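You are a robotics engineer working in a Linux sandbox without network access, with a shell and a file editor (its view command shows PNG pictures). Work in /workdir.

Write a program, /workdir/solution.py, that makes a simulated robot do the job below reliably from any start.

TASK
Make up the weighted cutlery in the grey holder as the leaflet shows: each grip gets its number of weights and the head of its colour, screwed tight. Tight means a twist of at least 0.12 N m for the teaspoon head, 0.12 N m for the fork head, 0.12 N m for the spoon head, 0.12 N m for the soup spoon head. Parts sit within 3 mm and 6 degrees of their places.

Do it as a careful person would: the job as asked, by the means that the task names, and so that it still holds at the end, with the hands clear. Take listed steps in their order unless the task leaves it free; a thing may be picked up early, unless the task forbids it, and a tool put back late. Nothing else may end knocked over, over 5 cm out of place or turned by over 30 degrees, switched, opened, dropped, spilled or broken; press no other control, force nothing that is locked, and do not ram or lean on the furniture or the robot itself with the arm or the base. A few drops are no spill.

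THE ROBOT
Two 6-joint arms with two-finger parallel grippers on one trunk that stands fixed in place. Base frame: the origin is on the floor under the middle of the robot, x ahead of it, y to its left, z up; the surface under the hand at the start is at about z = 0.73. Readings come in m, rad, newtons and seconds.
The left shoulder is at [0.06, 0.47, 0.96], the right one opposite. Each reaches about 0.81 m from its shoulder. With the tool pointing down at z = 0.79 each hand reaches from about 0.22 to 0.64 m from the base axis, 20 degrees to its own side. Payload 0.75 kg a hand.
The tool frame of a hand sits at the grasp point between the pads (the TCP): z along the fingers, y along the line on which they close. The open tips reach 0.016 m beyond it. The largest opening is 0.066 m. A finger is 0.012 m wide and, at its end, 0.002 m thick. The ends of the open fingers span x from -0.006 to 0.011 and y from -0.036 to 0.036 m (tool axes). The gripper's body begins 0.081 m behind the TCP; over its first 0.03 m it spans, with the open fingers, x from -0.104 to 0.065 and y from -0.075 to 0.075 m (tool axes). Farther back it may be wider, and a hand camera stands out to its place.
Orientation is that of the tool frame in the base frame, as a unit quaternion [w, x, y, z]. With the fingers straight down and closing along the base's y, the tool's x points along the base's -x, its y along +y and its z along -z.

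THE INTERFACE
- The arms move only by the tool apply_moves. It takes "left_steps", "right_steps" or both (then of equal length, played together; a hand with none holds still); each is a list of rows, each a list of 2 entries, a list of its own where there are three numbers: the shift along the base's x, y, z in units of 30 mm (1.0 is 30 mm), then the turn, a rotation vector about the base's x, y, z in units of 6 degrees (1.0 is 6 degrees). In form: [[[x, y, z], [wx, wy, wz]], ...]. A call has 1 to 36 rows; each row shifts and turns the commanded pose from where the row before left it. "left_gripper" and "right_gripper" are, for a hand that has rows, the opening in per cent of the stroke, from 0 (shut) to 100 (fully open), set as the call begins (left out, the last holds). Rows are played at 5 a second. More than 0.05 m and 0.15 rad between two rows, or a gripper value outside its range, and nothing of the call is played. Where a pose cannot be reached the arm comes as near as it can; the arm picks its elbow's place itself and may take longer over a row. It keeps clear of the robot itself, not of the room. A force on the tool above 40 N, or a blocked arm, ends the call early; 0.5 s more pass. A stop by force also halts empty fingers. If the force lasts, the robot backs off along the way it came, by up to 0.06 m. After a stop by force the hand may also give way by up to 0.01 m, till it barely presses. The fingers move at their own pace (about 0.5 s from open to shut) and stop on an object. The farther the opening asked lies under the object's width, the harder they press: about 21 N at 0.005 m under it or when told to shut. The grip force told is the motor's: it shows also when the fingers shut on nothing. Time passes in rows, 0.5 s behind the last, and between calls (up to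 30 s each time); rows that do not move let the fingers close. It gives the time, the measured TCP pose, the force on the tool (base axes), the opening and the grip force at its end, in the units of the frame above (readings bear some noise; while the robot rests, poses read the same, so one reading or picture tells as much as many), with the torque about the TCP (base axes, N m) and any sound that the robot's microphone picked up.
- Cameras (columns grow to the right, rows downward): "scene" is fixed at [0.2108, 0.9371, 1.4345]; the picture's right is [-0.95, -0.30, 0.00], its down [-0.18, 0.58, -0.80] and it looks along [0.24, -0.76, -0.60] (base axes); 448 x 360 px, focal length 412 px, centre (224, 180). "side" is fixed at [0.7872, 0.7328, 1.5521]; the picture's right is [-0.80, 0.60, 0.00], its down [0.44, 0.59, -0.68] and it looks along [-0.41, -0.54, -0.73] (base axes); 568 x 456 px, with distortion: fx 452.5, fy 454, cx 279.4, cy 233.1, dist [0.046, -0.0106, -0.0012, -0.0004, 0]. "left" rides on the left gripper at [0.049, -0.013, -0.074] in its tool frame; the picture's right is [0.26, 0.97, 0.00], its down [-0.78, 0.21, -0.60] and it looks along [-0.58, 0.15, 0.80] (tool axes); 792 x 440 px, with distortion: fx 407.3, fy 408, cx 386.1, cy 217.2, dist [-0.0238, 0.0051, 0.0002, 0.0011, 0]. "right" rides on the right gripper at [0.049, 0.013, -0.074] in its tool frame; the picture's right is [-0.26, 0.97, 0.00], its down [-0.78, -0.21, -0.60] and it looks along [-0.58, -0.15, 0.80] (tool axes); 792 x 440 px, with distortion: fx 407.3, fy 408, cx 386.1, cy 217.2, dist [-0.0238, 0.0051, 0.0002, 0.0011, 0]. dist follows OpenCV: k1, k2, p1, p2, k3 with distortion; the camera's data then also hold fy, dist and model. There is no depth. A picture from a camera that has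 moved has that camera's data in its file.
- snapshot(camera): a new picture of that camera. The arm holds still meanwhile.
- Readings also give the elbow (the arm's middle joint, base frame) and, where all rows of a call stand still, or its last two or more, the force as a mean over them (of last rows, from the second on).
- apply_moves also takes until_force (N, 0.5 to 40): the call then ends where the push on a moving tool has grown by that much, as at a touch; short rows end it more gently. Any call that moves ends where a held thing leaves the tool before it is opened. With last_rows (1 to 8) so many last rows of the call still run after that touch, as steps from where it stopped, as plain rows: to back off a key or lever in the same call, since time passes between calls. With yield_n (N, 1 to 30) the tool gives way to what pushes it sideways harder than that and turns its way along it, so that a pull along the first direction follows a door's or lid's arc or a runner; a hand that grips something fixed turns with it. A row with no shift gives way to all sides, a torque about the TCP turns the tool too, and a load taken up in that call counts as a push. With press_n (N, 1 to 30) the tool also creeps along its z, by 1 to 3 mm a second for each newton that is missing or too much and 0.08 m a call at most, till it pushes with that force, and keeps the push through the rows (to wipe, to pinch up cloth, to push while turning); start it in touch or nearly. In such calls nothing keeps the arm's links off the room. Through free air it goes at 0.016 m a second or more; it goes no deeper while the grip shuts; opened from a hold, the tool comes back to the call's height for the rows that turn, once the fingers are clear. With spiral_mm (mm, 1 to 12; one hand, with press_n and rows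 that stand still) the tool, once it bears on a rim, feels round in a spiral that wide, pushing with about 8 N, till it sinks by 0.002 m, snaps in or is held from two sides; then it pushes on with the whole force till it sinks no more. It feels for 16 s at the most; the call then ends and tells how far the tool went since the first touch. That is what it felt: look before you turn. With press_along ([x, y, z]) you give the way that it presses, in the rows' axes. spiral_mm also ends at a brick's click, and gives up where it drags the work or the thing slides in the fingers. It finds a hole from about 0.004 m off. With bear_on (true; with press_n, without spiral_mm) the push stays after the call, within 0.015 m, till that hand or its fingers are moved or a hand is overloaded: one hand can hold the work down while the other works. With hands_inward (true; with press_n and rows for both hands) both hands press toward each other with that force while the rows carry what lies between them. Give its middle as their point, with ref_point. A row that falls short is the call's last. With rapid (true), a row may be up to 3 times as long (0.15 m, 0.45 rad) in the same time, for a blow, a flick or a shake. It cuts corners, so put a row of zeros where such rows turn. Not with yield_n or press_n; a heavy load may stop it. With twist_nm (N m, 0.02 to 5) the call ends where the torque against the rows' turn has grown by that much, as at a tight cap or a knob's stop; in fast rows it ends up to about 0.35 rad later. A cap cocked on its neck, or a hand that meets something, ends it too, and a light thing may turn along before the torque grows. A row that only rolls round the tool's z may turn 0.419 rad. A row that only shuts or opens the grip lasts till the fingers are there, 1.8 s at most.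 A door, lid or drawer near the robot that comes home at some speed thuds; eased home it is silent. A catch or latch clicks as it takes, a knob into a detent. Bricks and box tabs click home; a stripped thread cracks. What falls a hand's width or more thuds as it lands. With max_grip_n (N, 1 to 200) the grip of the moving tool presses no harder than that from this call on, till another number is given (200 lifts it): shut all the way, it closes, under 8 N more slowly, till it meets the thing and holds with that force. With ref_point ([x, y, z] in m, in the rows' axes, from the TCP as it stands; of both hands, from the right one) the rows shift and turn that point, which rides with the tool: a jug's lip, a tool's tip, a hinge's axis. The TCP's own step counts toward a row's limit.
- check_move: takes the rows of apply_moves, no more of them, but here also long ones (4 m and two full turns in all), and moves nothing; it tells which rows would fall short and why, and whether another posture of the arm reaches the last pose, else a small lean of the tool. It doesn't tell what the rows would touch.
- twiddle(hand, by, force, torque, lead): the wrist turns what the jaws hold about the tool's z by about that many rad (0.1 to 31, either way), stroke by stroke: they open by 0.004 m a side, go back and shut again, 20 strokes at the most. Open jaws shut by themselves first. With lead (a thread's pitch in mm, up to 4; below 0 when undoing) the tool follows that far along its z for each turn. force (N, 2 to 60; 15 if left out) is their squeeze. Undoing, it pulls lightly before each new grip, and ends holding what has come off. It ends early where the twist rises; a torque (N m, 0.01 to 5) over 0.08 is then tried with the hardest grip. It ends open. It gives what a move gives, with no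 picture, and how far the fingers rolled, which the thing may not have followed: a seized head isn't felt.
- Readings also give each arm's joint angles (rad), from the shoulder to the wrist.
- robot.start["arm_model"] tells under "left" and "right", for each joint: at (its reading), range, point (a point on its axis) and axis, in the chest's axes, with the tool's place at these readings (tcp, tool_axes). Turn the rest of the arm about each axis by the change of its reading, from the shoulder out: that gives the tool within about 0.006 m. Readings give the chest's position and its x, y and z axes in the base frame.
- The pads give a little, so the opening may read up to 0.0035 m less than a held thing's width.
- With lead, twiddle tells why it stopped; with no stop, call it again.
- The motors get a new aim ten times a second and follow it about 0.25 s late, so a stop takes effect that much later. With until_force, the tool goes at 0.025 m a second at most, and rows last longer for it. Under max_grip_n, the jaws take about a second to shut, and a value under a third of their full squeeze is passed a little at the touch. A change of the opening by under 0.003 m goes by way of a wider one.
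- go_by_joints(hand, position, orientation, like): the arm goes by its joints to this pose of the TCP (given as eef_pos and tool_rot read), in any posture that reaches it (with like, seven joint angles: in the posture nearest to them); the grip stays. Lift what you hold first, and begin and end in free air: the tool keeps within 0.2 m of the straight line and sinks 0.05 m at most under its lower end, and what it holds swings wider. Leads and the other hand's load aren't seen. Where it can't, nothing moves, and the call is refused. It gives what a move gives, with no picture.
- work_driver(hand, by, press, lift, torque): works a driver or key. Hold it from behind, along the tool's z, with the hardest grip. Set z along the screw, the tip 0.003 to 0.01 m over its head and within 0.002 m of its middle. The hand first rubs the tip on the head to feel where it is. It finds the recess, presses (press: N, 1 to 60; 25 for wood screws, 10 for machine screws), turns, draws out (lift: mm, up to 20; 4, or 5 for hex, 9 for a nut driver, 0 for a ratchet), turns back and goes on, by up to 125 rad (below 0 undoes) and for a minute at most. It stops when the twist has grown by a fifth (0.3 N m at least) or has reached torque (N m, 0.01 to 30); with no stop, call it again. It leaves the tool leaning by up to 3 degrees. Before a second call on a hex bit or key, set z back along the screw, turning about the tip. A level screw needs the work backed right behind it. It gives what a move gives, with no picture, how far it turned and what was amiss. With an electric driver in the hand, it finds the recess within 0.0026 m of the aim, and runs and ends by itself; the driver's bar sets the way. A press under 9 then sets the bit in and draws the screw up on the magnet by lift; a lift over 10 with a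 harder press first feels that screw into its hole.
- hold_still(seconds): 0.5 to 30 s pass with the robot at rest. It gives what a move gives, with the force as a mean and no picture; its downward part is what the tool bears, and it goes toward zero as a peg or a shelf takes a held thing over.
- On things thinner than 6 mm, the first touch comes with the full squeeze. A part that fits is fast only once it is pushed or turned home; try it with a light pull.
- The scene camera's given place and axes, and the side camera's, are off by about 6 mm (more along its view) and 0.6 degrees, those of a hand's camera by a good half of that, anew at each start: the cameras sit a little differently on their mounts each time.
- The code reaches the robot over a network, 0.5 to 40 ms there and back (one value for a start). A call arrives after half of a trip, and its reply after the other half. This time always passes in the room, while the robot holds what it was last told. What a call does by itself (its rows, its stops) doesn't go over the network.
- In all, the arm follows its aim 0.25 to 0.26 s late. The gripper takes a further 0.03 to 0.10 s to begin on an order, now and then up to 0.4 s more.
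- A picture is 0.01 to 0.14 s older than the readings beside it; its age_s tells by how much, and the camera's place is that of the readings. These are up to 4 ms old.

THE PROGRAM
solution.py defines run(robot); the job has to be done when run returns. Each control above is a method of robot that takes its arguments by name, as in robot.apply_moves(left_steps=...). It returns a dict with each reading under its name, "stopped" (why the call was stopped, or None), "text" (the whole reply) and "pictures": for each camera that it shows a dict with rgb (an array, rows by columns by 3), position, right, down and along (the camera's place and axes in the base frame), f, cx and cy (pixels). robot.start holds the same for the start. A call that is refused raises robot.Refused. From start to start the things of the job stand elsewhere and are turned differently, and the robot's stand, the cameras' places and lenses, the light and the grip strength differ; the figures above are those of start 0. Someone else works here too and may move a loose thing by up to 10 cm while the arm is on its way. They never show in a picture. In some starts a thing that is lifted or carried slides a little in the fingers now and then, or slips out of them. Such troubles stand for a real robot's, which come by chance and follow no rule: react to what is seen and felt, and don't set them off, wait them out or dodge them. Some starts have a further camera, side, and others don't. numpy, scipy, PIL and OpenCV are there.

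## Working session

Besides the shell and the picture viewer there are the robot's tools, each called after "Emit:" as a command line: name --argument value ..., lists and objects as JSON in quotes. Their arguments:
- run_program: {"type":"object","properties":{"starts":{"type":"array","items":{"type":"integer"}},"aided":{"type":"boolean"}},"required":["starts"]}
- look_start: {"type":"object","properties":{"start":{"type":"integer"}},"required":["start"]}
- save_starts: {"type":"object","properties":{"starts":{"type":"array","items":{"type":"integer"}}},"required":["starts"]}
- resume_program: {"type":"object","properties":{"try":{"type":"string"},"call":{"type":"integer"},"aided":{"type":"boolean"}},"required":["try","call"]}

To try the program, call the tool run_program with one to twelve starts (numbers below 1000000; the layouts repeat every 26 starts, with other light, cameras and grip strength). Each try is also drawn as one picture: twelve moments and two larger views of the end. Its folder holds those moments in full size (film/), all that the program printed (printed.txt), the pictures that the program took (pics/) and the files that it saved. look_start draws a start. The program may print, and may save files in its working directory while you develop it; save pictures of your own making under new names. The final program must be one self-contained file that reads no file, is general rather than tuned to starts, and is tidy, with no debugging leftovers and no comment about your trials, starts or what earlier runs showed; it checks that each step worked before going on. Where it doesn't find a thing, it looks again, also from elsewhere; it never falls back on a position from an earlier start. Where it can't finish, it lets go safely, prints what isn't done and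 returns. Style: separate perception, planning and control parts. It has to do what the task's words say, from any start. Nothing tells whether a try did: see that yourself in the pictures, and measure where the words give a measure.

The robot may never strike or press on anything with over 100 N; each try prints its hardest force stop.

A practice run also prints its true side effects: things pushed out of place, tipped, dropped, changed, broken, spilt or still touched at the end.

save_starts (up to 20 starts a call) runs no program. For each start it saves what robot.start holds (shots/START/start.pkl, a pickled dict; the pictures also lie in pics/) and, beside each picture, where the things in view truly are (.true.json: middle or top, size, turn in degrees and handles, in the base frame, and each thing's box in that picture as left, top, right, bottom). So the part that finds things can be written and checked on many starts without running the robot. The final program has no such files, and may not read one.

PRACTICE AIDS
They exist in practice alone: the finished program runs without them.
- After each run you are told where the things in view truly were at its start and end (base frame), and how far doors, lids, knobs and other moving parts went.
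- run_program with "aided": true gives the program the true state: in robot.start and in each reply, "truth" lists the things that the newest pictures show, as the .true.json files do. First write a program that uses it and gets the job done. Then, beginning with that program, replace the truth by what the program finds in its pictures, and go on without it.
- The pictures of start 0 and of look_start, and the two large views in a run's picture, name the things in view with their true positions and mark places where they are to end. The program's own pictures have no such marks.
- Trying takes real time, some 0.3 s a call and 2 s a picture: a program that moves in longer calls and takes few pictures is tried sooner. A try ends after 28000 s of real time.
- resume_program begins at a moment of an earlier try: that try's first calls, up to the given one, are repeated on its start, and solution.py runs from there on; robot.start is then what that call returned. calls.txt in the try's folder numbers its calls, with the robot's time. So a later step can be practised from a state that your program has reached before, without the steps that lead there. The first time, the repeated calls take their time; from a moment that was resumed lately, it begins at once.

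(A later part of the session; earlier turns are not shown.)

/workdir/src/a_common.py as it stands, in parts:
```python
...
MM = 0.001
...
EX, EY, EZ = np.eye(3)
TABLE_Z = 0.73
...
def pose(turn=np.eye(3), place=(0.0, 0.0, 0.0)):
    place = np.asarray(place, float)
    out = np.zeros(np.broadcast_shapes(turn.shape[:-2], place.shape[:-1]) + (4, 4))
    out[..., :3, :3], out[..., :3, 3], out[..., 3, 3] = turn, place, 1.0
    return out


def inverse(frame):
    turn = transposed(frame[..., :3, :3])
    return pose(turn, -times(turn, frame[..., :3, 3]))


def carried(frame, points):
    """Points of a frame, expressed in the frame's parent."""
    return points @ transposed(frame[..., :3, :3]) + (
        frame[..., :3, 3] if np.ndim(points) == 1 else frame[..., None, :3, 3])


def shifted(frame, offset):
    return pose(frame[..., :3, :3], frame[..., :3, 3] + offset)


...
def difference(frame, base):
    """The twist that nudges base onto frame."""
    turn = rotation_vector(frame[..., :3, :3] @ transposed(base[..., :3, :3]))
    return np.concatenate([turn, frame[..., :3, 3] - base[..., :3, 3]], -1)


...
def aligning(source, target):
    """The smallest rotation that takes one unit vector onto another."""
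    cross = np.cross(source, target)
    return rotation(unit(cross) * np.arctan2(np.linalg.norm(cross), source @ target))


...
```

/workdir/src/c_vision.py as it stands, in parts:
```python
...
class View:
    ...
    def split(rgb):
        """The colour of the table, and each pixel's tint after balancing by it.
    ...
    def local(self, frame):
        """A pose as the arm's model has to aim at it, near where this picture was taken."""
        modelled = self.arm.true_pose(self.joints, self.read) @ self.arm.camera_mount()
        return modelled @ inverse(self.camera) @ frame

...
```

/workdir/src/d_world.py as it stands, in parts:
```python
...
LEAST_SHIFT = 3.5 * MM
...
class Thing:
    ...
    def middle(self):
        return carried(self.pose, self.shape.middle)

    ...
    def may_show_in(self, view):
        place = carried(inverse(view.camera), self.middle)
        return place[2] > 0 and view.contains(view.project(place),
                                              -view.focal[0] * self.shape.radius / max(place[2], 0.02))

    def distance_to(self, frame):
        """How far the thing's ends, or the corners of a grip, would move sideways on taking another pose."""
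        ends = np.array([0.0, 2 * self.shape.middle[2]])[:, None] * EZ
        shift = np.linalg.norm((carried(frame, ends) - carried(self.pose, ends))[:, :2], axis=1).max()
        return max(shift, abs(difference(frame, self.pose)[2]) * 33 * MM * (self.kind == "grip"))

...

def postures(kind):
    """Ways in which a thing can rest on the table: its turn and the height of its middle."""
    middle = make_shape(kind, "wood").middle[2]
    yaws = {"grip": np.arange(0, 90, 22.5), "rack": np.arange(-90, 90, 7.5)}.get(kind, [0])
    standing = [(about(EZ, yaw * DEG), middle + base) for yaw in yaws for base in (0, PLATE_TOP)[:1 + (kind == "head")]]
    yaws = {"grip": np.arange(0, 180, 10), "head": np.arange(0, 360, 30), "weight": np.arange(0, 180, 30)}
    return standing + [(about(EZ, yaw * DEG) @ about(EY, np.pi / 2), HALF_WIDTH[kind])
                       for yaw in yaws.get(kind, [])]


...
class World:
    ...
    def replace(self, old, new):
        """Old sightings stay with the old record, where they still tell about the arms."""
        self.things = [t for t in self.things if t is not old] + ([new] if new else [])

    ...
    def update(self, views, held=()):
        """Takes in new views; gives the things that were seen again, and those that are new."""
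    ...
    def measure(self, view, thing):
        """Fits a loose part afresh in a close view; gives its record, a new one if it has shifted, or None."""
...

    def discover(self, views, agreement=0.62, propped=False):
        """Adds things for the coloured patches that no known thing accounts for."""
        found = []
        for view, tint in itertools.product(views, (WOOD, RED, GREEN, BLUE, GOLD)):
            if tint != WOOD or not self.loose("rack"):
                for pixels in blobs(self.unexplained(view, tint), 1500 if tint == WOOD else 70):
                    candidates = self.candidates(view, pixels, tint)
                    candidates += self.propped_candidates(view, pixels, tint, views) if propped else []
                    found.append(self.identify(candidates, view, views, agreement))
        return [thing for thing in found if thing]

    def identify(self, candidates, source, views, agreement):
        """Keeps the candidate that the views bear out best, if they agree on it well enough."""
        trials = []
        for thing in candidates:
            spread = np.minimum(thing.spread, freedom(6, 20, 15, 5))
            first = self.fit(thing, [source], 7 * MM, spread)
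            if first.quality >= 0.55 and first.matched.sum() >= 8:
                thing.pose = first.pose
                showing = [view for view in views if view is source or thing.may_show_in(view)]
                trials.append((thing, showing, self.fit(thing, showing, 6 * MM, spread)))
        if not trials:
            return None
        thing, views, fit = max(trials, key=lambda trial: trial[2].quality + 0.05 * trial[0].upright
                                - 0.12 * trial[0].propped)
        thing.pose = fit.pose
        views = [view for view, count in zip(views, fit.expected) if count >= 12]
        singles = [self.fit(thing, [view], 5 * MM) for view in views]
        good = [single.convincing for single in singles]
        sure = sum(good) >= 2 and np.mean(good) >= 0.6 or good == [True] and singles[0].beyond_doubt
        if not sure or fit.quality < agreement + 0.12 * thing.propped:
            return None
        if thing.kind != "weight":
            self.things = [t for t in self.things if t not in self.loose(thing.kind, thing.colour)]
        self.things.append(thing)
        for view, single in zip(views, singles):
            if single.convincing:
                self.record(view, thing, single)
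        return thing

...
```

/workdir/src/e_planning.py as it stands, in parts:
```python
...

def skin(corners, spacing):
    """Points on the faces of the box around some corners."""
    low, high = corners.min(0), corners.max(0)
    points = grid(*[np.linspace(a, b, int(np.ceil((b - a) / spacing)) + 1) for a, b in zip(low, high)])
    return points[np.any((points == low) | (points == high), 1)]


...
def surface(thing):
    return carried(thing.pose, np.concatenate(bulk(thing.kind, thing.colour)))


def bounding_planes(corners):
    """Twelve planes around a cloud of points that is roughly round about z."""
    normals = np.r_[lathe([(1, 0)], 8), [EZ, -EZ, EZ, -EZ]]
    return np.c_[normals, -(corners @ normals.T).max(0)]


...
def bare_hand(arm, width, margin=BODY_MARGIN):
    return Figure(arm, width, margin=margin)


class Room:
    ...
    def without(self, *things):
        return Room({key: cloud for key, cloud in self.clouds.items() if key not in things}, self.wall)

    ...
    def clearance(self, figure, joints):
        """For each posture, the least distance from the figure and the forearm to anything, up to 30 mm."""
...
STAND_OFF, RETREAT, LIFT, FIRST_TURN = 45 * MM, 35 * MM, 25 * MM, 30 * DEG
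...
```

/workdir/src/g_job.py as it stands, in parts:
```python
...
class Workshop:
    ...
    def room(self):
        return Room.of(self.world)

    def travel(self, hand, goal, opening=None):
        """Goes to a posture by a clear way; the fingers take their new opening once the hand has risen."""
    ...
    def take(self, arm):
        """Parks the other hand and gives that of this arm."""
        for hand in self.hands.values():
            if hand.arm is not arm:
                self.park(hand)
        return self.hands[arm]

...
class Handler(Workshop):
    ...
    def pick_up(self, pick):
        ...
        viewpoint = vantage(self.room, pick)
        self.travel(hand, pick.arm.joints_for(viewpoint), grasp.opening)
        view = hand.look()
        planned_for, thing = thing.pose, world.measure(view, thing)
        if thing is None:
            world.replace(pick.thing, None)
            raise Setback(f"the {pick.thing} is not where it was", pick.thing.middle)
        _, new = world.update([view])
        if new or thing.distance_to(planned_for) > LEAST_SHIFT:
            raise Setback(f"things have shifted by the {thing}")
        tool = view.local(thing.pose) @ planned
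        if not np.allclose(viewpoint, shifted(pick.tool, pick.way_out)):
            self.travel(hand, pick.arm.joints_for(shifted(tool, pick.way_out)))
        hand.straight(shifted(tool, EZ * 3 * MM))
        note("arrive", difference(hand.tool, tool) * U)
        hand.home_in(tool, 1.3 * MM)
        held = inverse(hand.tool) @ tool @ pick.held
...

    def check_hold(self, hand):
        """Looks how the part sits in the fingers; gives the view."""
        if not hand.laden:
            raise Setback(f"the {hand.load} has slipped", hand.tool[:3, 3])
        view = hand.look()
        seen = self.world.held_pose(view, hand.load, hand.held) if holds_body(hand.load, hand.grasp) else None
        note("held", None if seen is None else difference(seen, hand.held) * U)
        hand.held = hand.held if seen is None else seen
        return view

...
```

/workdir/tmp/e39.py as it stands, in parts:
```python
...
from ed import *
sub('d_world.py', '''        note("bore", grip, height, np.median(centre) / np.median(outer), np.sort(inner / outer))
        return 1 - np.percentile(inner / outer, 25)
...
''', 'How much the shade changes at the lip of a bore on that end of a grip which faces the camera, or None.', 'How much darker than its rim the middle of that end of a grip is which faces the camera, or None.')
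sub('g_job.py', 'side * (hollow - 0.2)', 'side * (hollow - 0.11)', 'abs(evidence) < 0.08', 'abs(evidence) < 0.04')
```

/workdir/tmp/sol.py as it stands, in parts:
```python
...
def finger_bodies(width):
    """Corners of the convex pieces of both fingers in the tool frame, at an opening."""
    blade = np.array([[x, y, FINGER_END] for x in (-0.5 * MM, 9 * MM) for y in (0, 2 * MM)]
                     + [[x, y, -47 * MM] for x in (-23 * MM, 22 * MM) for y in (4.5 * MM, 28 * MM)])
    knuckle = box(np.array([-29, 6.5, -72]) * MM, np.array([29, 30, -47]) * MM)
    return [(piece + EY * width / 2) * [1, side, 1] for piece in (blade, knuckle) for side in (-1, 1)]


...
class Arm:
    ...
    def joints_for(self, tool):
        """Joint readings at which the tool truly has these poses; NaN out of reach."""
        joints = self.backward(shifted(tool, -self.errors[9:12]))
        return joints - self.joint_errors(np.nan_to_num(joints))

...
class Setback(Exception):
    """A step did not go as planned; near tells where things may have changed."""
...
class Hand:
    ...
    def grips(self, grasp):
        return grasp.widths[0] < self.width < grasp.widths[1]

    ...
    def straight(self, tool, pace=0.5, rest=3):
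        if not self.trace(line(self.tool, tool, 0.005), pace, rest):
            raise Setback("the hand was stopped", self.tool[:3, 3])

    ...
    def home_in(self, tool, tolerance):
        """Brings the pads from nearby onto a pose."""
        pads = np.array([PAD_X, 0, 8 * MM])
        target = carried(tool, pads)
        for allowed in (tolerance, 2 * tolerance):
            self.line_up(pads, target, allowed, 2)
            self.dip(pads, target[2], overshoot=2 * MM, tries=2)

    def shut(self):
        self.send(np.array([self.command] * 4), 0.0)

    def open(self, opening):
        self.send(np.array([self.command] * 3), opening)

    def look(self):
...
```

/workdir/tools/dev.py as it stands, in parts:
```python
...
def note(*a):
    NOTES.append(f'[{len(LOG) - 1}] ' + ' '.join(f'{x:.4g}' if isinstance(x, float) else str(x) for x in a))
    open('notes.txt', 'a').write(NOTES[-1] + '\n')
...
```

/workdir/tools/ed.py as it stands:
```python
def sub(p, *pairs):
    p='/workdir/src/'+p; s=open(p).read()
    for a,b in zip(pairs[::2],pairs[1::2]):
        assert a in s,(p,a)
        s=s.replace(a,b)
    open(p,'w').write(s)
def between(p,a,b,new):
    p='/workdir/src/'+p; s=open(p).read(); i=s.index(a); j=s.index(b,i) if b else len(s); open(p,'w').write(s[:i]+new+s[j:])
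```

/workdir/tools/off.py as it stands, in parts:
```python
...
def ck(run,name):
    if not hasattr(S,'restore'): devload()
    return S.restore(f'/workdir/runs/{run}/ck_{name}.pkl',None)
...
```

```bash
cd /workdir && sed -n 331,620p src/e_planning.py
```

```text
    @classmethod
    def socket(cls, holder, colour):
        return cls(holder, pose(place=socket_place(colour)), SOCKET_RIM - PLATE_TOP)

    @classmethod
    def bore(cls, grip, kind):
        depth, turn = (6 * MM, 0.0) if kind == "weight" else (GRIP_LENGTH - HEAD_SEAT - THREAD_LENGTH, FIRST_TURN)
        return cls(grip, pose(place=EZ * (GRIP_LENGTH - depth)), depth, turn)

    @property
    def pose(self):
        return self.anchor.pose @ self.offset if self.anchor else self.offset

    def choices(self, arm, room, thing, grasp, held):
        """Tool poses that put a held part here, and their merits."""
        spins, nearly = (azimuths(thing.kind), 5 * MM) if self.standing else (np.zeros(1), 25 * MM)
        tools, turned = (self.pose @ pose(about(EZ, spins - turn)) @ inverse(held) for turn in (0.0, self.turn))
        hand, laden = bare_hand(arm, grasp.opening), Figure(arm, grasp.widths[1] - 1.5 * MM, thing, held)
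        stages = [(room, hand, turned, 0.5 * MM), (room, hand, backed(turned, RETREAT), 3 * MM),
                  (room, laden, shifted(tools, EZ * self.hover), 3 * MM),
                  (room.without(self.anchor), laden, shifted(tools, EZ * nearly), 3 * MM)]
        return tools, merits(arm, stages)


def squared(frame, grasp, tool):
    """The pose that a part has once the pads have shut on it; if they come askew, they turn it."""
    skew = wrapped(heading(tool[:3, 1]) - heading(frame[:3, 2]), np.pi / 2) if grasp.roll else 0.0
    return turned_about(frame, carried(frame, EZ * grasp.height), about(EZ, skew))


def possible_picks(arms, room, thing, caution=0.0, far=False):
    """For each arm and grasp the best way to take a part; the room includes the part.

    A far grasp is approached from above, and may go closer to things and to the joints' ends.
    """
    choices = usual_grasps if not far else far_grasps if thing.upright else lying_grasps
    step, margin, slack = (3, 1 * MM, 0.005) if far else (10, BODY_MARGIN, 0.04)
    rest = room.without(thing)
    for (rank, grasp), arm, frame in itertools.product(enumerate(choices(thing)), arms, thing.frames()):
        hand, tools = bare_hand(arm, grasp.opening, margin), frame @ tool_on_part(grasp, azimuths(thing.kind, step))
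        tools = tools[(np.abs(tools[:, 2, 1]) < 0.6) & (tools[:, 2, 2] < 0)]
        if len(tools) == 0:
            continue
        ways_out = STAND_OFF * (np.tile(EZ, (len(tools), 1)) if far else -tools[:, :3, 2])
        scores = merits(arm, [(room, hand, tools, 1.5 * MM + caution),
                              (room, hand, shifted(tools, ways_out / 2), 2 * MM + caution),
                              (room, hand, shifted(tools, ways_out), 4 * MM),
                              (rest, hand, shifted(tools, EZ * LIFT), 2 * MM)], slack)
        best = scores.argmax()
        if np.isfinite(scores[best]):
            held = inverse(tools[best]) @ squared(frame, grasp, tools[best])
            yield Pick(thing, arm, grasp, tools[best], ways_out[best], held,
                       scores[best] - (askew(grasp.roll) if far else 0.1 * rank))


def vantage(room, pick):
    """A tool pose near the start of a pick's approach from which the camera has the part's coloured body in view."""
    thing, arm, grasp = pick.thing, pick.arm, pick.grasp
    height = grasp.height if holds_body(thing, grasp) else COLLAR_TOP - 8 * MM
    tilts, backs, drops = grid(np.arange(0, 50, 10) * DEG, STAND_OFF * np.arange(1, 4, 0.5), [0, 0.02, 0.04]).T
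    aimed = shifted(pick.tool, (height - grasp.height) * thing.pose[:3, 2]) @ pose(about(EY, tilts))
    tools = aimed @ pose(place=np.outer(drops, EX) - np.outer(backs, EZ))
    _, down, along = carried(inverse(tools @ arm.camera_mount()), carried(thing.pose, EZ * height)).T
    clear = np.isfinite(merits(arm, [(room, bare_hand(arm, grasp.opening), tools, 4 * MM)]))
    return tools[np.argmin(backs + drops + 0.1 * tilts + (down < -0.38 * along) + 2 * ~clear)]


def end_views(arms, room, grip):
    """For each end of a lying grip that can be looked into: its side, -1 or 1, an arm and a tool pose."""
    azimuth, lean, across, distance = grid(np.arange(0, 360, 15) * DEG, np.arange(-75, 76, 15) * DEG,
                                           [-0.6, 0, 0.6], [0.18, 0.24, 0.32]).T
    rays = unit(np.c_[across, np.full(len(across), -0.3), np.ones(len(across))])
    for height, side in GRIP_ENDS:
        end, options = carried(grip.pose, EZ * height), []
        offsets = room.without(grip).points - end
        offsets = offsets[np.linalg.norm(offsets, axis=1) < 0.2]
        for arm in arms:
            turns = tool_turn(azimuth, lean) @ arm.camera_mount()[:3, :3]
            sights = -times(turns, rays)
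            facing = side * sights @ grip.pose[:3, 2]
            free = facing > 0.55
            squares = np.sum(offsets ** 2, 1) - np.maximum(sights[free] @ offsets.T, 0) ** 2
            free[free] = squares.min(1, initial=1.0) > (11 * MM) ** 2
            tools = (pose(turns, end + sights * distance[:, None]) @ inverse(arm.camera_mount()))[free]
            if len(tools):
                scores = merits(arm, [(room, bare_hand(arm, OPEN), tools, 12 * MM)], 0.1)
                scores += 6 * np.minimum(facing[free], 0.85) - 4 * distance[free]
                options += [(scores.max(), arm, tools[scores.argmax()])] * bool(np.isfinite(scores.max()))
        if options:
            yield side, *max(options, key=lambda option: option[0])[1:]


def best_pick(picks, room, place):
    """Of the picks of one part, the one that serves best for a place, or None."""
    best, best_score = None, -np.inf
    for pick in picks:
        if best_score > pick.score + 1.8:
            break
        score = pick.score + place.choices(pick.arm, room.without(pick.thing), pick.thing, pick.grasp, pick.held)[1].max()
        if score > best_score:
            best, best_score = pick, score
    return best


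def free_places(room, thing):
    """Places on the table, in reach of both arms, where a part could rest for a while; best first.

    A lying part may also be laid down again, turned another way; a grip has to, till its bore is found.
    """
    spots = grid(np.arange(0.27, 0.46, 0.02), np.arange(-0.40, 0.50, 0.02), [TABLE_Z])
    gaps = np.array([np.linalg.norm(room.points[::2, :2] - spot[:2], axis=1).min(initial=1.0) for spot in spots])
    scores = (np.minimum(np.minimum(gaps, spots[:, 0] - PLATFORM_FRONT - 0.04), 0.08)
              - 0.12 * np.linalg.norm(spots[:, :2] - [0.35, 0.0], axis=1))
    chosen = []
    for spot in spots[[k for k in np.argsort(-scores) if gaps[k] > 0.035]]:
        if len(chosen) < 20 and all(np.linalg.norm(spot - other) > 0.05 for other in chosen):
            chosen.append(spot)
    yaws = np.array([0, 30, 60] if thing.kind == "grip" else [0]) * DEG
    frames = [pose(about(EZ, yaw), spot) for spot in chosen for yaw in yaws if thing.end_known]
    for spot, yaw in itertools.product([] if thing.upright else chosen, np.arange(2, 10) * 45 * DEG):
        axis = thing.pose[:3, 2]
        turn = about(EZ, yaw - heading(axis)) @ aligning(axis, unit(axis * [1, 1, 0])) @ thing.pose[:3, :3]
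        frames.append(pose(turn, spot + EZ * HALF_WIDTH[thing.kind] - turn @ thing.shape.middle))
    return [Place(None, frame) for frame in frames]


class Mover:
    """Plans the next move, a pick and its target, in the world as it is known."""

    ORDER = ("grip", "weight", "head")

    def __init__(self, world):
        self.arms, self.room = list(world.arms.values()), Room.of(world)
        self.loose = [thing for kind in self.ORDER for thing in world.loose(kind)]
        self.grips = {colour: Thing("grip", colour, Place.socket(world.holder, colour).pose) for colour in RECIPE}

    def picks(self, room, thing, caution=0.0, far=False):
        return sorted(possible_picks(self.arms, room, thing, caution, far), key=lambda pick: -pick.score)

    def can_take(self, room, thing, caution=0.0):
        return any(possible_picks(self.arms, room, thing, caution))

    def can_fetch(self, room, thing):
        return self.can_take(room, thing) or any(possible_picks(self.arms, room, thing, far=True))

    def can_put(self, room, thing, place):
        standing = Thing(thing.kind, thing.colour, pose())
        merit = (place.choices(arm, room, standing, grasp, inverse(tool_on_part(grasp, 0.0)))[1].max()
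                 for grasp in usual_grasps(standing) for arm in self.arms)
        return any(map(np.isfinite, merit))

    def when_due(self, room, thing):
        """A room as it will be when a part's turn comes: earlier parts used up, the holder filled."""
        earlier = self.ORDER[:self.ORDER.index(thing.kind)]
        others = [grip for grip in self.grips.values() if grip.colour != thing.colour]
        filling = {"grip": others, "weight": others, "head": [*self.grips.values(), *map(head_on, others)]}
        return room.without(*[t for t in self.loose if t.kind in earlier]).along_with(*filling[thing.kind])

    def can_stand_up(self, room, thing):
        standing = pose(about(EZ, heading(thing.pose[:3, 2])), [*thing.middle[:2], TABLE_Z])
        return best_pick(self.picks(room, thing, 1 * MM), room, Place(None, standing)) is not None

    def aside(self, thing, suits):
        """A move to a free place where the part suits a purpose and can be taken again, or None.

        For a part that can't be stood up as it lies, it will do to lay it down so that it can.
        """
        stands = thing.upright
        for far in (False, True):
            picks = self.picks(self.room, thing, far=far)[:10]
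            for stop in free_places(self.room, thing) if picks else []:
                pick = best_pick(picks, self.room, stop)
                if pick:
                    stands |= stop.standing
                    there = Thing(thing.kind, thing.colour, stop.pose)
                    after = self.room.without(thing).along_with(there)
                    if self.can_take(self.when_due(after, there), there, 2 * MM) and (
                            suits(after, there) or not stands and self.can_stand_up(after, there)):
                        return pick, stop
        return None

    def hindrances(self, spot, works, spared):
        """The fewest loose parts around a spot that have to go for works(room) to hold, nearest first."""
        distances = {t: np.linalg.norm((t.middle - spot)[:2]) for t in self.loose if t not in spared}
        gone = sorted((t for t in distances if distances[t] < 0.25), key=distances.get)
        if not works(self.room.without(*gone)):
            return []
        for thing in gone[::-1]:
            rest = [t for t in gone if t is not thing]
            gone = rest if works(self.room.without(*rest)) else gone
        return gone

    def make_way(self, spot, works, spared, depth=2):
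        """A move that takes away a hindrance, or else a part that keeps one from being taken, or None."""
        for _ in range(3):
            blockers = self.hindrances(spot, works, spared)
            moves = itertools.chain(
                (self.aside(t, lambda after, _: works(after.without(*blockers))) for t in blockers),
                (self.set_free(t, spared, depth - 1) for t in blockers if depth))
            move = next(filter(None, moves), None)
            if move or not blockers:
                return move
            spared = spared + blockers[:1]
        return None

    def set_free(self, thing, spared=(), depth=2):
        return self.make_way(thing.middle, lambda room: self.can_fetch(room, thing), [*spared, thing], depth)

    def towards(self, errands):
        """The next move for one of some (part, place) pairs, or None.

        If no part can go to its place at once, one is set down on the way, or room is made for it.
        """
        options = []
        for thing, place in errands:
            picks = self.picks(self.room, thing)
            pick = best_pick(picks, self.room, place)
            if pick:
                return pick, place
            options.append((thing, place, picks))
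        for thing, place, picks in sorted(options, key=lambda option: not option[2]):
            if not self.can_put(self.room.without(thing), thing, place):
                move = self.make_way(place.pose[:3, 3], lambda room: self.can_put(room.without(thing), thing, place), [thing])
            else:
                move = self.aside(thing, lambda after, there: best_pick(self.picks(after, there, 1 * MM), after, place))
                move = move or self.set_free(thing)
            if move:
                return move
        return None

    def into_view(self, grip):
        """The next move that lays a grip where both its ends can be looked into, or None."""
        return (self.aside(grip, lambda after, there: len(list(end_views(self.arms, after, there))) == 2)
                or self.set_free(grip))

    def walled_in(self):
        """The parts that could hardly be taken any more once the holder has filled up."""
        bare = self.room.without(*self.loose)
        return [thing for thing in self.loose
                if not self.can_take(self.when_due(bare, thing).along_with(thing), thing, 1.5 * MM)]

    def clearing(self, parts):
        """The next move that gets one of some parts out into the open, or None."""
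        moves = itertools.chain((self.aside(thing, lambda *_: True) for thing in parts), map(self.set_free, parts))
        return next(filter(None, moves), None)


def plan_strokes(arms, room, grip):
    """The arm, grasp and widest range of azimuths for turning a grip's head; the room is without that head."""
    head = head_on(grip)
    room, best, widest = room.along_with(head), None, 15 * DEG
    angles = np.arange(180, -180, -5) * DEG
    for grasp, arm in itertools.product(grasps(27.5, 8, WIDTHS["head"], 41, collar_leans(head)), arms):
        hand, tools = bare_hand(arm, grasp.opening), head.pose @ tool_on_part(grasp, angles)
        joints = arm.joints_for(tools)
        fit = (arm.slack(joints) > 0.12) & (np.abs(joints - np.roll(joints, 1, 0)).max(1) < 0.25)
        fit[fit] = room.clearance(hand, joints[fit]) > 3 * MM
        for good, run in itertools.groupby(range(len(angles)), lambda k: fit[k]):
            run = list(run)
            excess = max(len(run) - 29, 0) // 2
            first, last = angles[run[excess]], angles[run[-1 - excess]]
            if good and first - last > widest + 6 * DEG:
                entry = backed(head.pose @ tool_on_part(grasp, np.array([(first + last) / 2])))
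                if np.isfinite(merits(arm, [(room, hand, entry, 4 * MM)])[0]):
                    best, widest = Strokes(arm, grasp, first, last), first - last
    return best


def head_order(arms, room, grips):
    """The order of the heads in which the finished ones hinder the turning of the others least."""
    @functools.cache
    def effort(grip, before):
        strokes = plan_strokes(arms, room.along_with(*map(head_on, before)), grip)
        return 1 / (strokes.first - strokes.last) if strokes else 100.0

    return min(itertools.permutations(grips),
               key=lambda order: sum(effort(grip, frozenset(order[:k])) for k, grip in enumerate(order)))
```

```bash
cd /workdir && cat src/a_common.py && grep -n "^def \|^class \|^# [A-Z]" src/c_vision.py src/b_kinematics.py && cat tools/dev.py tmp/full.py tmp/dropg.py tmp/modewh.py tmp/modeg.py
```

```text
"""Makes up the weighted cutlery: grips into the holder, weights into the grips, heads screwed on.

Parts of this file: geometry, kinematics, perception, planning, control, and the job itself.
Lengths are in m, angles in rad, and a pose is a 4 x 4 matrix. A part's own frame has its origin
in the middle of its foot and z along its length.
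"""
import functools
import itertools
from collections import deque, namedtuple

import cv2
import numpy as np
import scipy.sparse as sparse
from scipy.sparse.linalg import spsolve
from scipy.spatial import ConvexHull
from scipy.spatial.transform import Rotation

MM = 0.001
DEG = np.pi / 180
HANDS = ("left", "right")
EX, EY, EZ = np.eye(3)
TABLE_Z = 0.73
TABLE_AREA = np.array([[0.20, -0.58], [0.86, 0.68]])

# What the leaflet asks for, in the order of its steps and of the holder's sockets.
RECIPE = {"yellow": 1, "green": 2, "blue": 3, "red": 4}

# Sizes of the parts.
GRIP_SIDE, GRIP_LENGTH = 28 * MM, 108 * MM
GRIP_ENDS = ((0.0, -1), (GRIP_LENGTH, 1))
WEIGHT_RADIUS, WEIGHT_LENGTH = 7.75 * MM, 20 * MM
STUB_RADIUS, STUB_LENGTH = 7.5 * MM, 14.2 * MM
THREAD_PITCH, THREAD_LENGTH, HEAD_SEAT = 2 * MM, 6 * MM, 95 * MM
COLLAR_RADIUS, COLLAR_TOP = 13.7 * MM, 29.8 * MM
HEAD_LENGTH = {"yellow": 103 * MM, "green": 123 * MM, "blue": 119 * MM, "red": 115 * MM}
BOWL_RADIUS = {"yellow": 13 * MM, "green": 13 * MM, "blue": 19 * MM, "red": 23 * MM}
SOCKET_PITCH, SOCKET_SIDE, SOCKET_RIM, PLATE_TOP = 66 * MM, 40.8 * MM, 39.3 * MM, 8 * MM
RACK_SIZE = np.array([46.5, 233.6, 22]) * MM
LEAFLET_SIZE, LEAFLET_LEAN = (0.42, 0.30), 30 * DEG


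# ======================================================================================
# Geometry
# ======================================================================================

def rotation(vector):
    """Rotation matrices from rotation vectors of any leading shape."""
    vector = np.asarray(vector, float)
    return Rotation.from_rotvec(vector.reshape(-1, 3)).as_matrix().reshape(vector.shape + (3,))


def rotation_vector(matrix):
    return Rotation.from_matrix(matrix.reshape(-1, 3, 3)).as_rotvec().reshape(matrix.shape[:-1])


def about(axis, angle):
    return rotation(np.multiply.outer(angle, axis))


def transposed(matrix):
    return np.swapaxes(matrix, -1, -2)


def times(matrix, vector):
    return np.einsum("...ij,...j->...i", matrix, vector)


def unit(vector):
    return vector / np.maximum(np.linalg.norm(vector, axis=-1, keepdims=True), 1e-12)


def wrapped(angle, period=2 * np.pi):
    return (angle + period / 2) % period - period / 2


def pose(turn=np.eye(3), place=(0.0, 0.0, 0.0)):
    place = np.asarray(place, float)
    out = np.zeros(np.broadcast_shapes(turn.shape[:-2], place.shape[:-1]) + (4, 4))
    out[..., :3, :3], out[..., :3, 3], out[..., 3, 3] = turn, place, 1.0
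    return out


def inverse(frame):
    turn = transposed(frame[..., :3, :3])
    return pose(turn, -times(turn, frame[..., :3, 3]))


def carried(frame, points):
    """Points of a frame, expressed in the frame's parent."""
    return points @ transposed(frame[..., :3, :3]) + (
        frame[..., :3, 3] if np.ndim(points) == 1 else frame[..., None, :3, 3])


def shifted(frame, offset):
    return pose(frame[..., :3, :3], frame[..., :3, 3] + offset)


def nudged(frame, twist):
    """The frame turned about its own origin by twist[:3] and shifted by twist[3:]."""
    return pose(rotation(twist[..., :3]) @ frame[..., :3, :3], frame[..., :3, 3] + twist[..., 3:])


def difference(frame, base):
    """The twist that nudges base onto frame."""
    turn = rotation_vector(frame[..., :3, :3] @ transposed(base[..., :3, :3]))
    return np.concatenate([turn, frame[..., :3, 3] - base[..., :3, 3]], -1)


def turned_about(frame, point, turn):
    return pose(turn @ frame[..., :3, :3], point + times(turn, frame[..., :3, 3] - point))


def aligning(source, target):
    """The smallest rotation that takes one unit vector onto another."""
    cross = np.cross(source, target)
    return rotation(unit(cross) * np.arctan2(np.linalg.norm(cross), source @ target))


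def heading(vector):
    return np.arctan2(vector[..., 1], vector[..., 0])


def cross_matrix(vector):
    return np.cross(np.eye(3), vector[..., None, :])


def grid(*axes):
    return np.stack(np.meshgrid(*axes, indexing="ij"), -1).reshape(-1, len(axes))


def box(low, high):
    return grid(*zip(low, high)).astype(float)


def lathe(profile, sides=24):
    """Corners of a body of revolution about z with the given (radius, z) profile."""
    angles = np.arange(sides) * 2 * np.pi / sides
    return np.concatenate([np.c_[r * np.cos(angles), r * np.sin(angles), np.full(sides, z)]
                           for r, z in profile])


def rounded_box(low, high, radius):
    ball = lathe([(np.cos(a), np.sin(a)) for a in np.linspace(-np.pi / 2, np.pi / 2, 7)], 12)
    corners = box(np.add(low, radius), np.subtract(high, radius))
    points = (corners[:, None] + radius * ball).reshape(-1, 3)
    return points[ConvexHull(points).vertices]


def faces(corners):
    """The planes (n, c) of a convex body, n . x + c <= 0 inside, padded to twelve."""
    planes = np.unique(np.round(ConvexHull(corners).equations, 6), axis=0)
    return np.resize(planes, (12, 4))


src/c_vision.py:2:# Perception: pictures, outlines and their fit
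src/c_vision.py:10:def socket_place(colour):
src/c_vision.py:15:def label_place(colour):
src/c_vision.py:19:class Shape:
src/c_vision.py:34:def make_shape(kind, colour):
src/c_vision.py:57:def planes_in(frame, solids):
src/c_vision.py:63:def ray_depths(rays, solids):
src/c_vision.py:72:class View:
src/c_vision.py:180:def outline(view, shape, placed):
src/c_vision.py:205:def pixel_slopes(view, places, normals, origin):
src/c_vision.py:212:def edge_rows(view, shape, placed, others, reach):
src/c_vision.py:235:class Fit:
src/c_vision.py:284:def finger_edges(width):
src/c_vision.py:294:def fit_mount(arm, views):
src/b_kinematics.py:2:# Kinematics
src/b_kinematics.py:9:def finger_bodies(width):
src/b_kinematics.py:17:def tool_turn(azimuth, lean):
src/b_kinematics.py:22:class Arm:
src/b_kinematics.py:131:def camera_axes(picture):
src/b_kinematics.py:136:def joints_read(reading, hand):
src/b_kinematics.py:140:def pose_read(reading, hand):
# ---- development only ----
import pickle, time, traceback
np.set_printoptions(precision=2, suppress=True, linewidth=200)
LOG = []; TIME_CAP = 2600
class Rec:
    def __init__(s, robot):
        s._r = robot; s.start = robot.start; s.Refused = robot.Refused; s._log('start', {}, robot.start)
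    def _log(s, name, kw, r):
        d = {'time': LOG[-1]['time'] if LOG else 0, **{k: v for k, v in r.items() if k != 'pictures'}}
        d['pictures'] = {c: {**p, 'rgb': cv2.imencode('.png', p['rgb'])[1] if name == 'start' else None} for c, p in r.get('pictures', {}).items()}
        d['call'] = name; d['kw'] = kw; LOG.append(d)
    def __getattr__(s, name):
        f = getattr(s._r, name)
        def call(**kw):
            if LOG[-1]['time'] - LOG[0]['time'] > TIME_CAP: raise RuntimeError('dev time cap')
            r = f(**kw); s._log(name, kw, r); return r
        return call
def dump(**kw):
    pickle.dump(LOG, open('log.pkl', 'wb')); pickle.dump(kw, open('extra.pkl', 'wb'))
def state(w):
    return dict(things=[(t.kind, t.colour, t.pose, t.seated) for t in w.things], leaflet=w.leaflet, errors={h: a.errors for h, a in w.arms.items()})
U = np.r_[[1 / DEG] * 3, [1000] * 3]
NOTES = []
def note(*a):
    NOTES.append(f'[{len(LOG) - 1}] ' + ' '.join(f'{x:.4g}' if isinstance(x, float) else str(x) for x in a))
    open('notes.txt', 'a').write(NOTES[-1] + '\n')
import copy, os
def save(w, name, **extra):
    """checkpoint for resume_program"""
    robots = {n: h.robot for n, h in w.hands.items()}
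    class P(pickle.Pickler):
        def reducer_override(s, o):
            if isinstance(o, View):
                return (_bare, (), {k: v for k, v in o.__dict__.items() if k not in ('rgb', 'tints')})
            return NotImplemented
        def persistent_id(s, o):
            if isinstance(o, Rec): return 'robot'
            if isinstance(o, Shape): return ('shape',) + next(k for k in _KEYS if make_shape(*k) is o)
            if (isinstance(o, type) or callable(o)) and getattr(o, '__name__', None) in globals() and globals()[o.__name__] is o and getattr(o, '__module__', '') == __name__: return ('g', o.__name__)
            return None
    for h in w.hands.values(): h.reading = {k: v for k, v in h.reading.items() if k != 'pictures'}
    P(open(f'ck_{name}.pkl', 'wb')).dump((w, extra)); note('CHECKPOINT', name)
def _bare(): return View.__new__(View)
_KEYS = [(k, c) for k in ('grip', 'head') for c in RECIPE] + [('weight', 'brass'), ('rack', 'wood'), ('holder', 'grey')]
def restore(path, robot):
    class Q(pickle.Unpickler):
        def persistent_load(s, p): return robot if p == 'robot' else make_shape(*p[1:]) if p[0] == 'shape' else globals()[p[1]]
    return Q(open(path, 'rb')).load()
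def checkpoint(job, name):
    save(job, name); dump(**state(job.world))
RESUME = None
def run(robot):
    robot = Rec(robot); t0 = time.time()
    job = restore('/workdir/runs/%s/ck_%s.pkl' % RESUME, robot)[0] if RESUME else Job(robot)
    try:
        finish(job, robot)
    except Exception as e:
        print(traceback.format_exc(limit=-3) if "time cap" not in str(e) else "CAP")
    import resource
    print('real %.0f cpu %.0f mem %.0f setbacks %d' % (time.time() - t0, time.process_time(), resource.getrusage(0).ru_maxrss / 1000, sum('SETBACK' in n for n in NOTES)))
    dump(**state(job.world))
RNG = np.random.default_rng(int(time.time() * 1000) % 2 ** 31); DROPS = []
_send, _shut = Hand.send, Hand.shut
_pick = Handler.pick_up
def pick_up(self, pick):
    self.hands[pick.arm].about_to = pick.thing
    return _pick(self, pick)
Handler.pick_up = pick_up
def shut(self):
    _shut(self); self.countdown = None
    kind = getattr(self, 'about_to', None) and self.about_to.kind
    if DROPS.count(kind) < MAXDROPS and RNG.random() < CHANCE.get(kind, 0): self.countdown = int(RNG.choice([0, 1, 1, 2, 2]))
def send(self, poses, opening=None, **options):
    if getattr(self, 'countdown', None) is not None and self.load and len(poses) > 3:
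        self.countdown -= 1
        if self.countdown < 0:
            self.countdown = None; k = int(RNG.integers(2, len(poses) - 1)); DROPS.append(self.load.kind)
            _send(self, poses[:k]); note('DROP', self.load, self.tool[:3, 3])
            _send(self, np.r_[poses[k:k + 1], poses[[k] * 2]], self.width + 0.01); _send(self, np.array([self.command] * 3), 0.0)
            return False
    return _send(self, poses, opening, **options)
Hand.send, Hand.shut = send, shut
Job.screw = lambda *a: True
MAXDROPS, CHANCE = 3, {'weight': 0.25, 'head': 0.5}
MAXDROPS, CHANCE = 4, {'grip': 0.55}
def add_weight(self, colour): raise Setback('grips only')
_persist = Job.persist
def persist(self, step, *a):
    if step.__name__ == 'add_weight': raise Setback('grips only')
    return _persist(self, step, *a)
Job.persist = persist
```

```bash
cd /workdir && sed -n 1,70p src/c_vision.py && sed -n 1,20p src/b_kinematics.py && cat tools/ed.py && cat > tmp/y1.py <<'E'
import glob,re,numpy as np
rows=[]
for f in sorted(glob.glob('runs/02[4-7]_*/notes.txt')):
    L=open(f).read().split('\n')
    for i,l in enumerate(L):
        if ' arrive ' in l and i+1<len(L) and (' pick ' in L[i+1] or 'STOP' in L[i+1]):
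            v=np.array(re.findall(r'-?\d+\.\d*',l.split('arrive')[1]),float)
            rows.append((v[5],np.linalg.norm(v[3:5]),f[5:11],L[i+1][:110]))
a=np.array([r[:2] for r in rows]); print(len(a),np.percentile(a,[0,1,5,50,95,99,100],axis=0).T)
for r in sorted(rows)[-12:]: print(r)
E
python3 tmp/y1.py
```

```text
# ======================================================================================
# Perception: pictures, outlines and their fit
# ======================================================================================

LIGHT, DARK, RED, GOLD, GREEN, BLUE, WOOD = range(7)
TINT = {"yellow": GOLD, "green": GREEN, "blue": BLUE, "red": RED, "brass": GOLD, "wood": WOOD}
LABEL_X, LABEL_HALF = -34.1 * MM, np.array([8.2, 29.5, 0]) * MM


def socket_place(colour):
    """The middle of a socket's floor in the holder's frame."""
    return np.array([0.0, (1.5 - list(RECIPE).index(colour)) * SOCKET_PITCH, PLATE_TOP])


def label_place(colour):
    return socket_place(colour) + EX * LABEL_X


class Shape:
    """A thing's look: convex pieces, each with a tint, and coarse solids that hide what is behind."""

    def __init__(self, pieces):
        self.pieces = pieces
        slabs = np.array([EX, EY, EZ, unit(EX + EY), unit(EX - EY), EZ])
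        normals = np.r_[slabs, -slabs]
        self.solids = np.array([np.c_[normals, -(corners @ normals.T).max(0)] for corners, _ in pieces])
        self.tints = np.array([tint for _, tint in pieces])
        corners = np.concatenate([corners for corners, _ in pieces])
        self.middle = (corners.min(0) + corners.max(0)) / 2
        self.radius = np.linalg.norm(corners - self.middle, axis=1).max()


@functools.cache
def make_shape(kind, colour):
    if kind == "grip":
        half = GRIP_SIDE / 2
        return Shape([(rounded_box([-half, -half, 0], [half, half, GRIP_LENGTH], 5 * MM), TINT[colour])])
    if kind == "weight":
        r, h, c = WEIGHT_RADIUS, WEIGHT_LENGTH, 1 * MM
        return Shape([(lathe([(r - c, 0), (r, c), (r, h - c), (r - c, h)]), GOLD)])
    if kind == "head":
        r = COLLAR_RADIUS
        collar = lathe([(r, STUB_LENGTH), (r, COLLAR_TOP), (r / 2, COLLAR_TOP + 4 * MM)])
        stub = lathe([(STUB_RADIUS - MM, 0), (STUB_RADIUS, MM), (STUB_RADIUS, STUB_LENGTH)])
        return Shape([(collar, TINT[colour]), (stub, TINT[colour])])
    if kind == "rack":
        return Shape([(box(RACK_SIZE * [-0.5, -0.5, 0], RACK_SIZE * [0.5, 0.5, 1]), WOOD)])
    pieces = [(box([-11.8, side * 131.7, 0], [11.8, side * 153.7, 3]) * MM, DARK) for side in (-1, 1)]
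    pieces += [(box([-45.3, y, 0], [27.65, y + 87.8, 6.3]) * MM, DARK) for y in (-131.7, -43.9, 43.9)]
    for name in RECIPE:
        half = SOCKET_SIDE / 2
        pieces += [(socket_place(name) + box([-half, -half, 0], [half, half, SOCKET_RIM - PLATE_TOP]), DARK),
                   (label_place(name) + box(-LABEL_HALF, LABEL_HALF), TINT[name])]
    return Shape(pieces)


def planes_in(frame, solids):
    """Solids given in a frame, expressed in the frame's parent."""
    normals = solids[..., :3] @ frame[:3, :3].T
    return np.concatenate([normals, solids[..., 3:] - normals @ frame[:3, 3:]], -1)


def ray_depths(rays, solids):
    """For rays (x, y, 1) from the camera: the depth at which each enters each solid, or infinity."""
    planes = solids.transpose(1, 0, 2).astype(np.float32)
    slope = planes[..., :3] @ rays.T.astype(np.float32) + np.float32(1e-12)
    depth = -planes[..., 3:] / slope
    enter, leave = np.where(slope < 0, depth, 0).max(0), np.where(slope > 0, depth, np.inf).min(0)
    return np.where(enter <= leave, enter, np.inf).T

# ======================================================================================
# Kinematics
# ======================================================================================

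FINGER_END = 15.5 * MM
PAD_X = 3.5 * MM


def finger_bodies(width):
    """Corners of the convex pieces of both fingers in the tool frame, at an opening."""
    blade = np.array([[x, y, FINGER_END] for x in (-0.5 * MM, 9 * MM) for y in (0, 2 * MM)]
                     + [[x, y, -47 * MM] for x in (-23 * MM, 22 * MM) for y in (4.5 * MM, 28 * MM)])
    knuckle = box(np.array([-29, 6.5, -72]) * MM, np.array([29, 30, -47]) * MM)
    return [(piece + EY * width / 2) * [1, side, 1] for piece in (blade, knuckle) for side in (-1, 1)]


def tool_turn(azimuth, lean):
    """Fingers down, then leaned to point towards the azimuth; they close along a level line."""
    return about(EZ, azimuth) @ about(EY, np.pi - np.asarray(lean, float))

def sub(p, *pairs):
    p='/workdir/src/'+p; s=open(p).read()
    for a,b in zip(pairs[::2],pairs[1::2]):
        assert a in s,(p,a)
        s=s.replace(a,b)
    open(p,'w').write(s)
def between(p,a,b,new):
    p='/workdir/src/'+p; s=open(p).read(); i=s.index(a); j=s.index(b,i) if b else len(s); open(p,'w').write(s[:i]+new+s[j:])
650 [[-3.65       -2.2251     -1.221       0.875       3.581       4.4602
  24.42      ]
 [ 0.06324555  0.17135799  0.27468535  1.13545109  2.76894244  3.97808025
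  12.23137359]]
(np.float64(4.15), np.float64(1.7678518037437414), '025_st', '[175] pick red grip [ 0.13 -0.09 -0.02 -0.11  2.22 -0.67] width 0.0274')
(np.float64(4.32), np.float64(2.201454064930722), '027_st', '[563] pick blue head [-0.06 -0.08 -0.07 -1.7   2.14 -1.45] width 0.0264')
(np.float64(4.33), np.float64(2.3748894711122874), '027_st', '[176] pick blue grip [-0.47  0.08  0.3   0.94  0.43  0.01] width 0.0272')
(np.float64(4.36), np.float64(1.4624978632463024), '027_st', '[560] pick green head [ 0.11  0.11 -0.04  0.63  0.52  0.58] width 0.0264')
(np.float64(4.45), np.float64(1.4166156853571825), '024_st', '[605] pick blue head [-0.54  0.19  0.32 -0.59 -1.07 -1.34] width 0.0263')
(np.float64(4.47), np.float64(2.330772404161333), '025_st', '[616] pick yellow head [-0.13 -0.11  0.1   0.88 -1.91 -0.42] width 0.0263')
(np.float64(4.67), np.float64(0.25495097567963926), '025_st', '[261] pick blue grip [-0.18 -0.11  0.42  1.76 -0.39  0.76] width 0.0273')
(np.float64(4.79), np.float64(0.5825804665451804), '027_st', '[585] pick yellow head [ 0.87 -0.66 -0.8   1.4  -1.8  -0.12] width 0.0266')
(np.float64(6.39), np.float64(1.8821530224718712), '024_st', '[177] pick blue grip [ 0.01  0.15  0.18 -0.8   0.95  0.88] width 0.0274')
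(np.float64(19.57), np.float64(10.701868995647441), '027_st', '[482] STOP stopped in row 4 (right hand): the force on the tool passed its limit at 40 N (the readings are fro')
(np.float64(24.34), np.float64(12.231373594163495), '025_st', '[132] STOP stopped in row 4 (left hand): the held thing left the tool; the commanded pose is now the measured ')
(np.float64(24.42), np.float64(9.28011314586196), '025_st', '[180] STOP stopped in row 3 (left hand): the force on the tool passed its limit at 40 N (the readings are from')
```

```bash
cd /workdir && cp -r src tmp/src_027 && cat > tmp/e41.py <<'E'
from ed import *
import re
s=open('/workdir/src/e_planning.py').read()
i=s.index('def skin('); j=s.index('def bounding_planes(')
block=s[i:j]
open('/workdir/src/e_planning.py','w').write(s[:i]+s[j:])
sub('d_world.py','def postures(kind):',block+'def postures(kind):',
'''            if first.quality >= 0.55 and first.matched.sum() >= 8:
                thing.pose = first.pose
                showing = [view for view in views if view is source or thing.may_show_in(view)]
                trials.append((thing, showing, self.fit(thing, showing, 6 * MM, spread)))
''','''            if first.quality >= 0.55 and first.matched.sum() >= 8:
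                thing.pose = first.pose
                showing = [view for view in views if view is source or thing.may_show_in(view)]
                fit = self.fit(thing, showing, 6 * MM, spread)
                thing.pose = fit.pose
                trials += [(thing, showing, fit)] * (not thing.propped or self.supports(thing))
''',
'''        thing.pose = fit.pose
        views = [view for view, count''','''        views = [view for view, count''',
'''    def discover(self''','''    def supports(self, thing):
        """Whether a thing is off the table and in touch with another."""
        gaps = KDTree(np.concatenate([surface(other) for other in self.things])).query(surface(thing))[0]
        return bool(thing.middle[2] > TABLE_Z + 12.5 * MM and gaps.min() < 7 * MM)

    def discover(self''')
sub('a_common.py','import ConvexHull','import ConvexHull, KDTree')
sub('e_planning.py','''def vantage(room, pick):''','''def retargeted(pick, planned_for, frame):
    """A pick's tool pose for its part in another pose. A round part's spin is unknown and left out."""
    if pick.thing.kind != "grip":
        frame = pose(aligning(planned_for[:3, 2], frame[:3, 2]) @ planned_for[:3, :3], frame[:3, 3])
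    return frame @ inverse(planned_for) @ pick.tool


def off_table(tool, opening):
    """A tool pose raised as far as it takes to keep the fingertips off the table."""
    lowest = carried(tool, np.concatenate(finger_bodies(opening)))[:, 2].min()
    return shifted(tool, EZ * max(TABLE_Z + 1 * MM - lowest, 0.0))


def vantage(room, pick):''')
between('g_job.py','    def pick_up(self, pick):','    def check_hold(','''    def sight(self, hand, pick):
        """Looks at a part from close by and comes to the start of the approach; gives its record and the tool's goal."""
        world, planned_for, viewpoint = self.world, pick.thing.pose, vantage(self.room, pick)
        self.travel(hand, pick.arm.joints_for(viewpoint), pick.grasp.opening)
        view = hand.look()
        before, thing = pick.thing.pose, world.measure(view, pick.thing)
        if thing is None:
            world.replace(pick.thing, None)
            raise Setback(f"the {pick.thing} is not where it was", pick.thing.middle)
        _, new = world.update([view])
        tool = retargeted(pick, planned_for, view.local(thing.pose))
        spare = self.room.without(thing).clearance(bare_hand(pick.arm, pick.grasp.opening, 0.0),
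                                                   pick.arm.joints_for(off_table(tool, pick.grasp.opening)[None]))
        note("spare", spare / MM)
        if new or thing.distance_to(before) > LEAST_SHIFT or not spare[0] > -1 * MM:
            raise Setback(f"things have shifted by the {thing}")
        if not np.allclose(viewpoint, shifted(pick.tool, pick.way_out)):
            self.travel(hand, pick.arm.joints_for(shifted(tool, pick.way_out)))
        return thing, tool

    def pick_up(self, pick):
        """Takes a part and lifts it a little; gives the hand."""
        hand, grasp = self.take(pick.arm), pick.grasp
        thing, tool = self.sight(hand, pick)
        goal = off_table(tool, grasp.opening)
        hand.straight(shifted(goal, EZ * 3 * MM))
        note("arrive", difference(hand.tool, goal) * U, (goal - tool)[2, 3] / MM)
        if np.linalg.norm((hand.tool - goal)[:3, 3]) > 10 * MM:
            hand.straight(shifted(goal, pick.way_out))
            raise Setback(f"the fingers do not get down to the {thing}", thing.middle)
        hand.home_in(goal, 1.3 * MM)
        held = inverse(hand.tool) @ tool @ pick.held
        held[1, 3] -= carried(held, EZ * grasp.height)[1]
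        hand.shut()
        note("pick", thing, difference(hand.tool, goal) * U, "width", hand.width)
        if not hand.grips(grasp):
            hand.open(grasp.opening)
            hand.straight(shifted(hand.tool, pick.way_out))
            raise Setback(f"the {thing} was not gripped", thing.middle)
        self.world.replace(thing, None)
        hand.load, hand.grasp, hand.held = thing, grasp, held
        hand.straight(shifted(hand.tool, EZ * LIFT), rest=2)
        self.check_hold(hand)
        return hand

''')
E
./py tmp/e41.py; grep -n "def local" -A6 src/c_vision.py; cat tmp/x2.py
```

```text
115:    def local(self, frame):
116-        """A pose as the arm's model has to aim at it, near where this picture was taken."""
117-        modelled = self.arm.true_pose(self.joints, self.read) @ self.arm.camera_mount()
118-        return modelled @ inverse(self.camera) @ frame
119-
120-    def project(self, points):
121-        """Pixels of points given in the camera's frame."""
from off import *
def views_of(L,w,rng):
    V=[]
    for i in rng:
        if L[i]['call']=='snapshot':
            c,p=pic(L[i]); v=View(w.arms[c],L[i],p); v.call=i; w.place_cameras([v]); V.append(v)
    return V
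ims=[];lab=[]
for r,ckn,kind,col,rng in (('025_start24','grip1','grip','green',range(110,120)),('025_start25','survey','head','green',range(84,93)),('025_start17','grip3','grip','green',range(243,250)),('025_start16','grip3','grip','red',range(182,193)),('025_start24','survey','head','yellow',range(44,53))):
    L,X=loadrun(r); w=ck(r,ckn)[0].world; V=views_of(L,w,rng)[:3]
    for t in w.loose(kind,col): w.replace(t,None)
    t0=time.time(); seen,new=w.update(V)
    print(r,[v.call for v in V],'%.1fs'%(time.time()-t0))
    for t in new:
        print('  ',t,t.middle*1000,'axis',t.pose[:3,2],'propped',t.propped,'q %.2f'%w.fit(t,V,3*MM).quality)
        if t.colour==col:
            for v in V: ims.append(crop(v,v.camera,t.pose,t.shape,70,2)); lab.append(str(v.call))
sheet(ims,6,'/workdir/tmp/v2.png',1,lab)
```

```bash
cd /workdir && cat > tmp/e42.py <<'E'
from ed import *
sub('g_job.py','before, thing = pick.thing.pose, world.measure(view, pick.thing)','thing = world.measure(view, pick.thing)',
'thing.distance_to(before)','thing.distance_to(planned_for)',
'''        spare = self.room.without(thing).clearance(bare_hand(pick.arm, pick.grasp.opening, 0.0),
                                                   pick.arm.joints_for(off_table(tool, pick.grasp.opening)[None]))
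''','''        posture = pick.arm.joints_for(off_table(tool, opening)[None])
        spare = self.room.without(thing).clearance(bare_hand(pick.arm, opening, 0.0), posture)
''',
'''        world, planned_for, viewpoint = self.world, pick.thing.pose, vantage(self.room, pick)
        self.travel(hand, pick.arm.joints_for(viewpoint), pick.grasp.opening)
''','''        world, planned_for, opening = self.world, pick.thing.pose, pick.grasp.opening
        viewpoint = vantage(self.room, pick)
        self.travel(hand, pick.arm.joints_for(viewpoint), opening)
''')
E
./py tmp/e42.py; python3 tools/build.py tools/dev.py tmp/full.py; python3 tools/undef.py; ./py tmp/x2.py; cat > tmp/y2.py <<'E'
from off import *
w=ck('025_start24','survey')[0]; a=w.arms[0]
print(w.room.clearance(bare_hand(a,0.04,0.0),np.full((1,6),np.nan)))
E
./py tmp/y2.py
```

```text
2481 lines
unused os
unused copy
025_start24 [112, 114, 116] 1.5s
   green grip [514.44 145.49 821.58] axis [-0.    0.27  0.96] propped True q 0.98
025_start25 [87, 89, 91] 6.7s
   green head [ 571.27 -245.65  767.  ] axis [ 0.95  0.12 -0.3 ] propped True q 0.97
   brass weight [ 549.19 -123.47  737.67] axis [-0.08  1.    0.  ] propped False q 0.86
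   brass weight [ 593.41 -199.08  738.27] axis [1. 0. 0.] propped False q 0.90
025_start17 [244, 246, 248] 1.6s
   green grip [315.44  90.96 743.58] axis [-0.99  0.15 -0.  ] propped False q 1.00
025_start16 [183, 185, 187] 1.5s
   red grip [266.38 297.53 744.3 ] axis [-0.73  0.68  0.  ] propped False q 0.99
025_start24 [47, 49, 51] 2.1s
   yellow head [629.35  60.51 746.51] axis [0. 0. 1.] propped False q 0.91
[nan]
```

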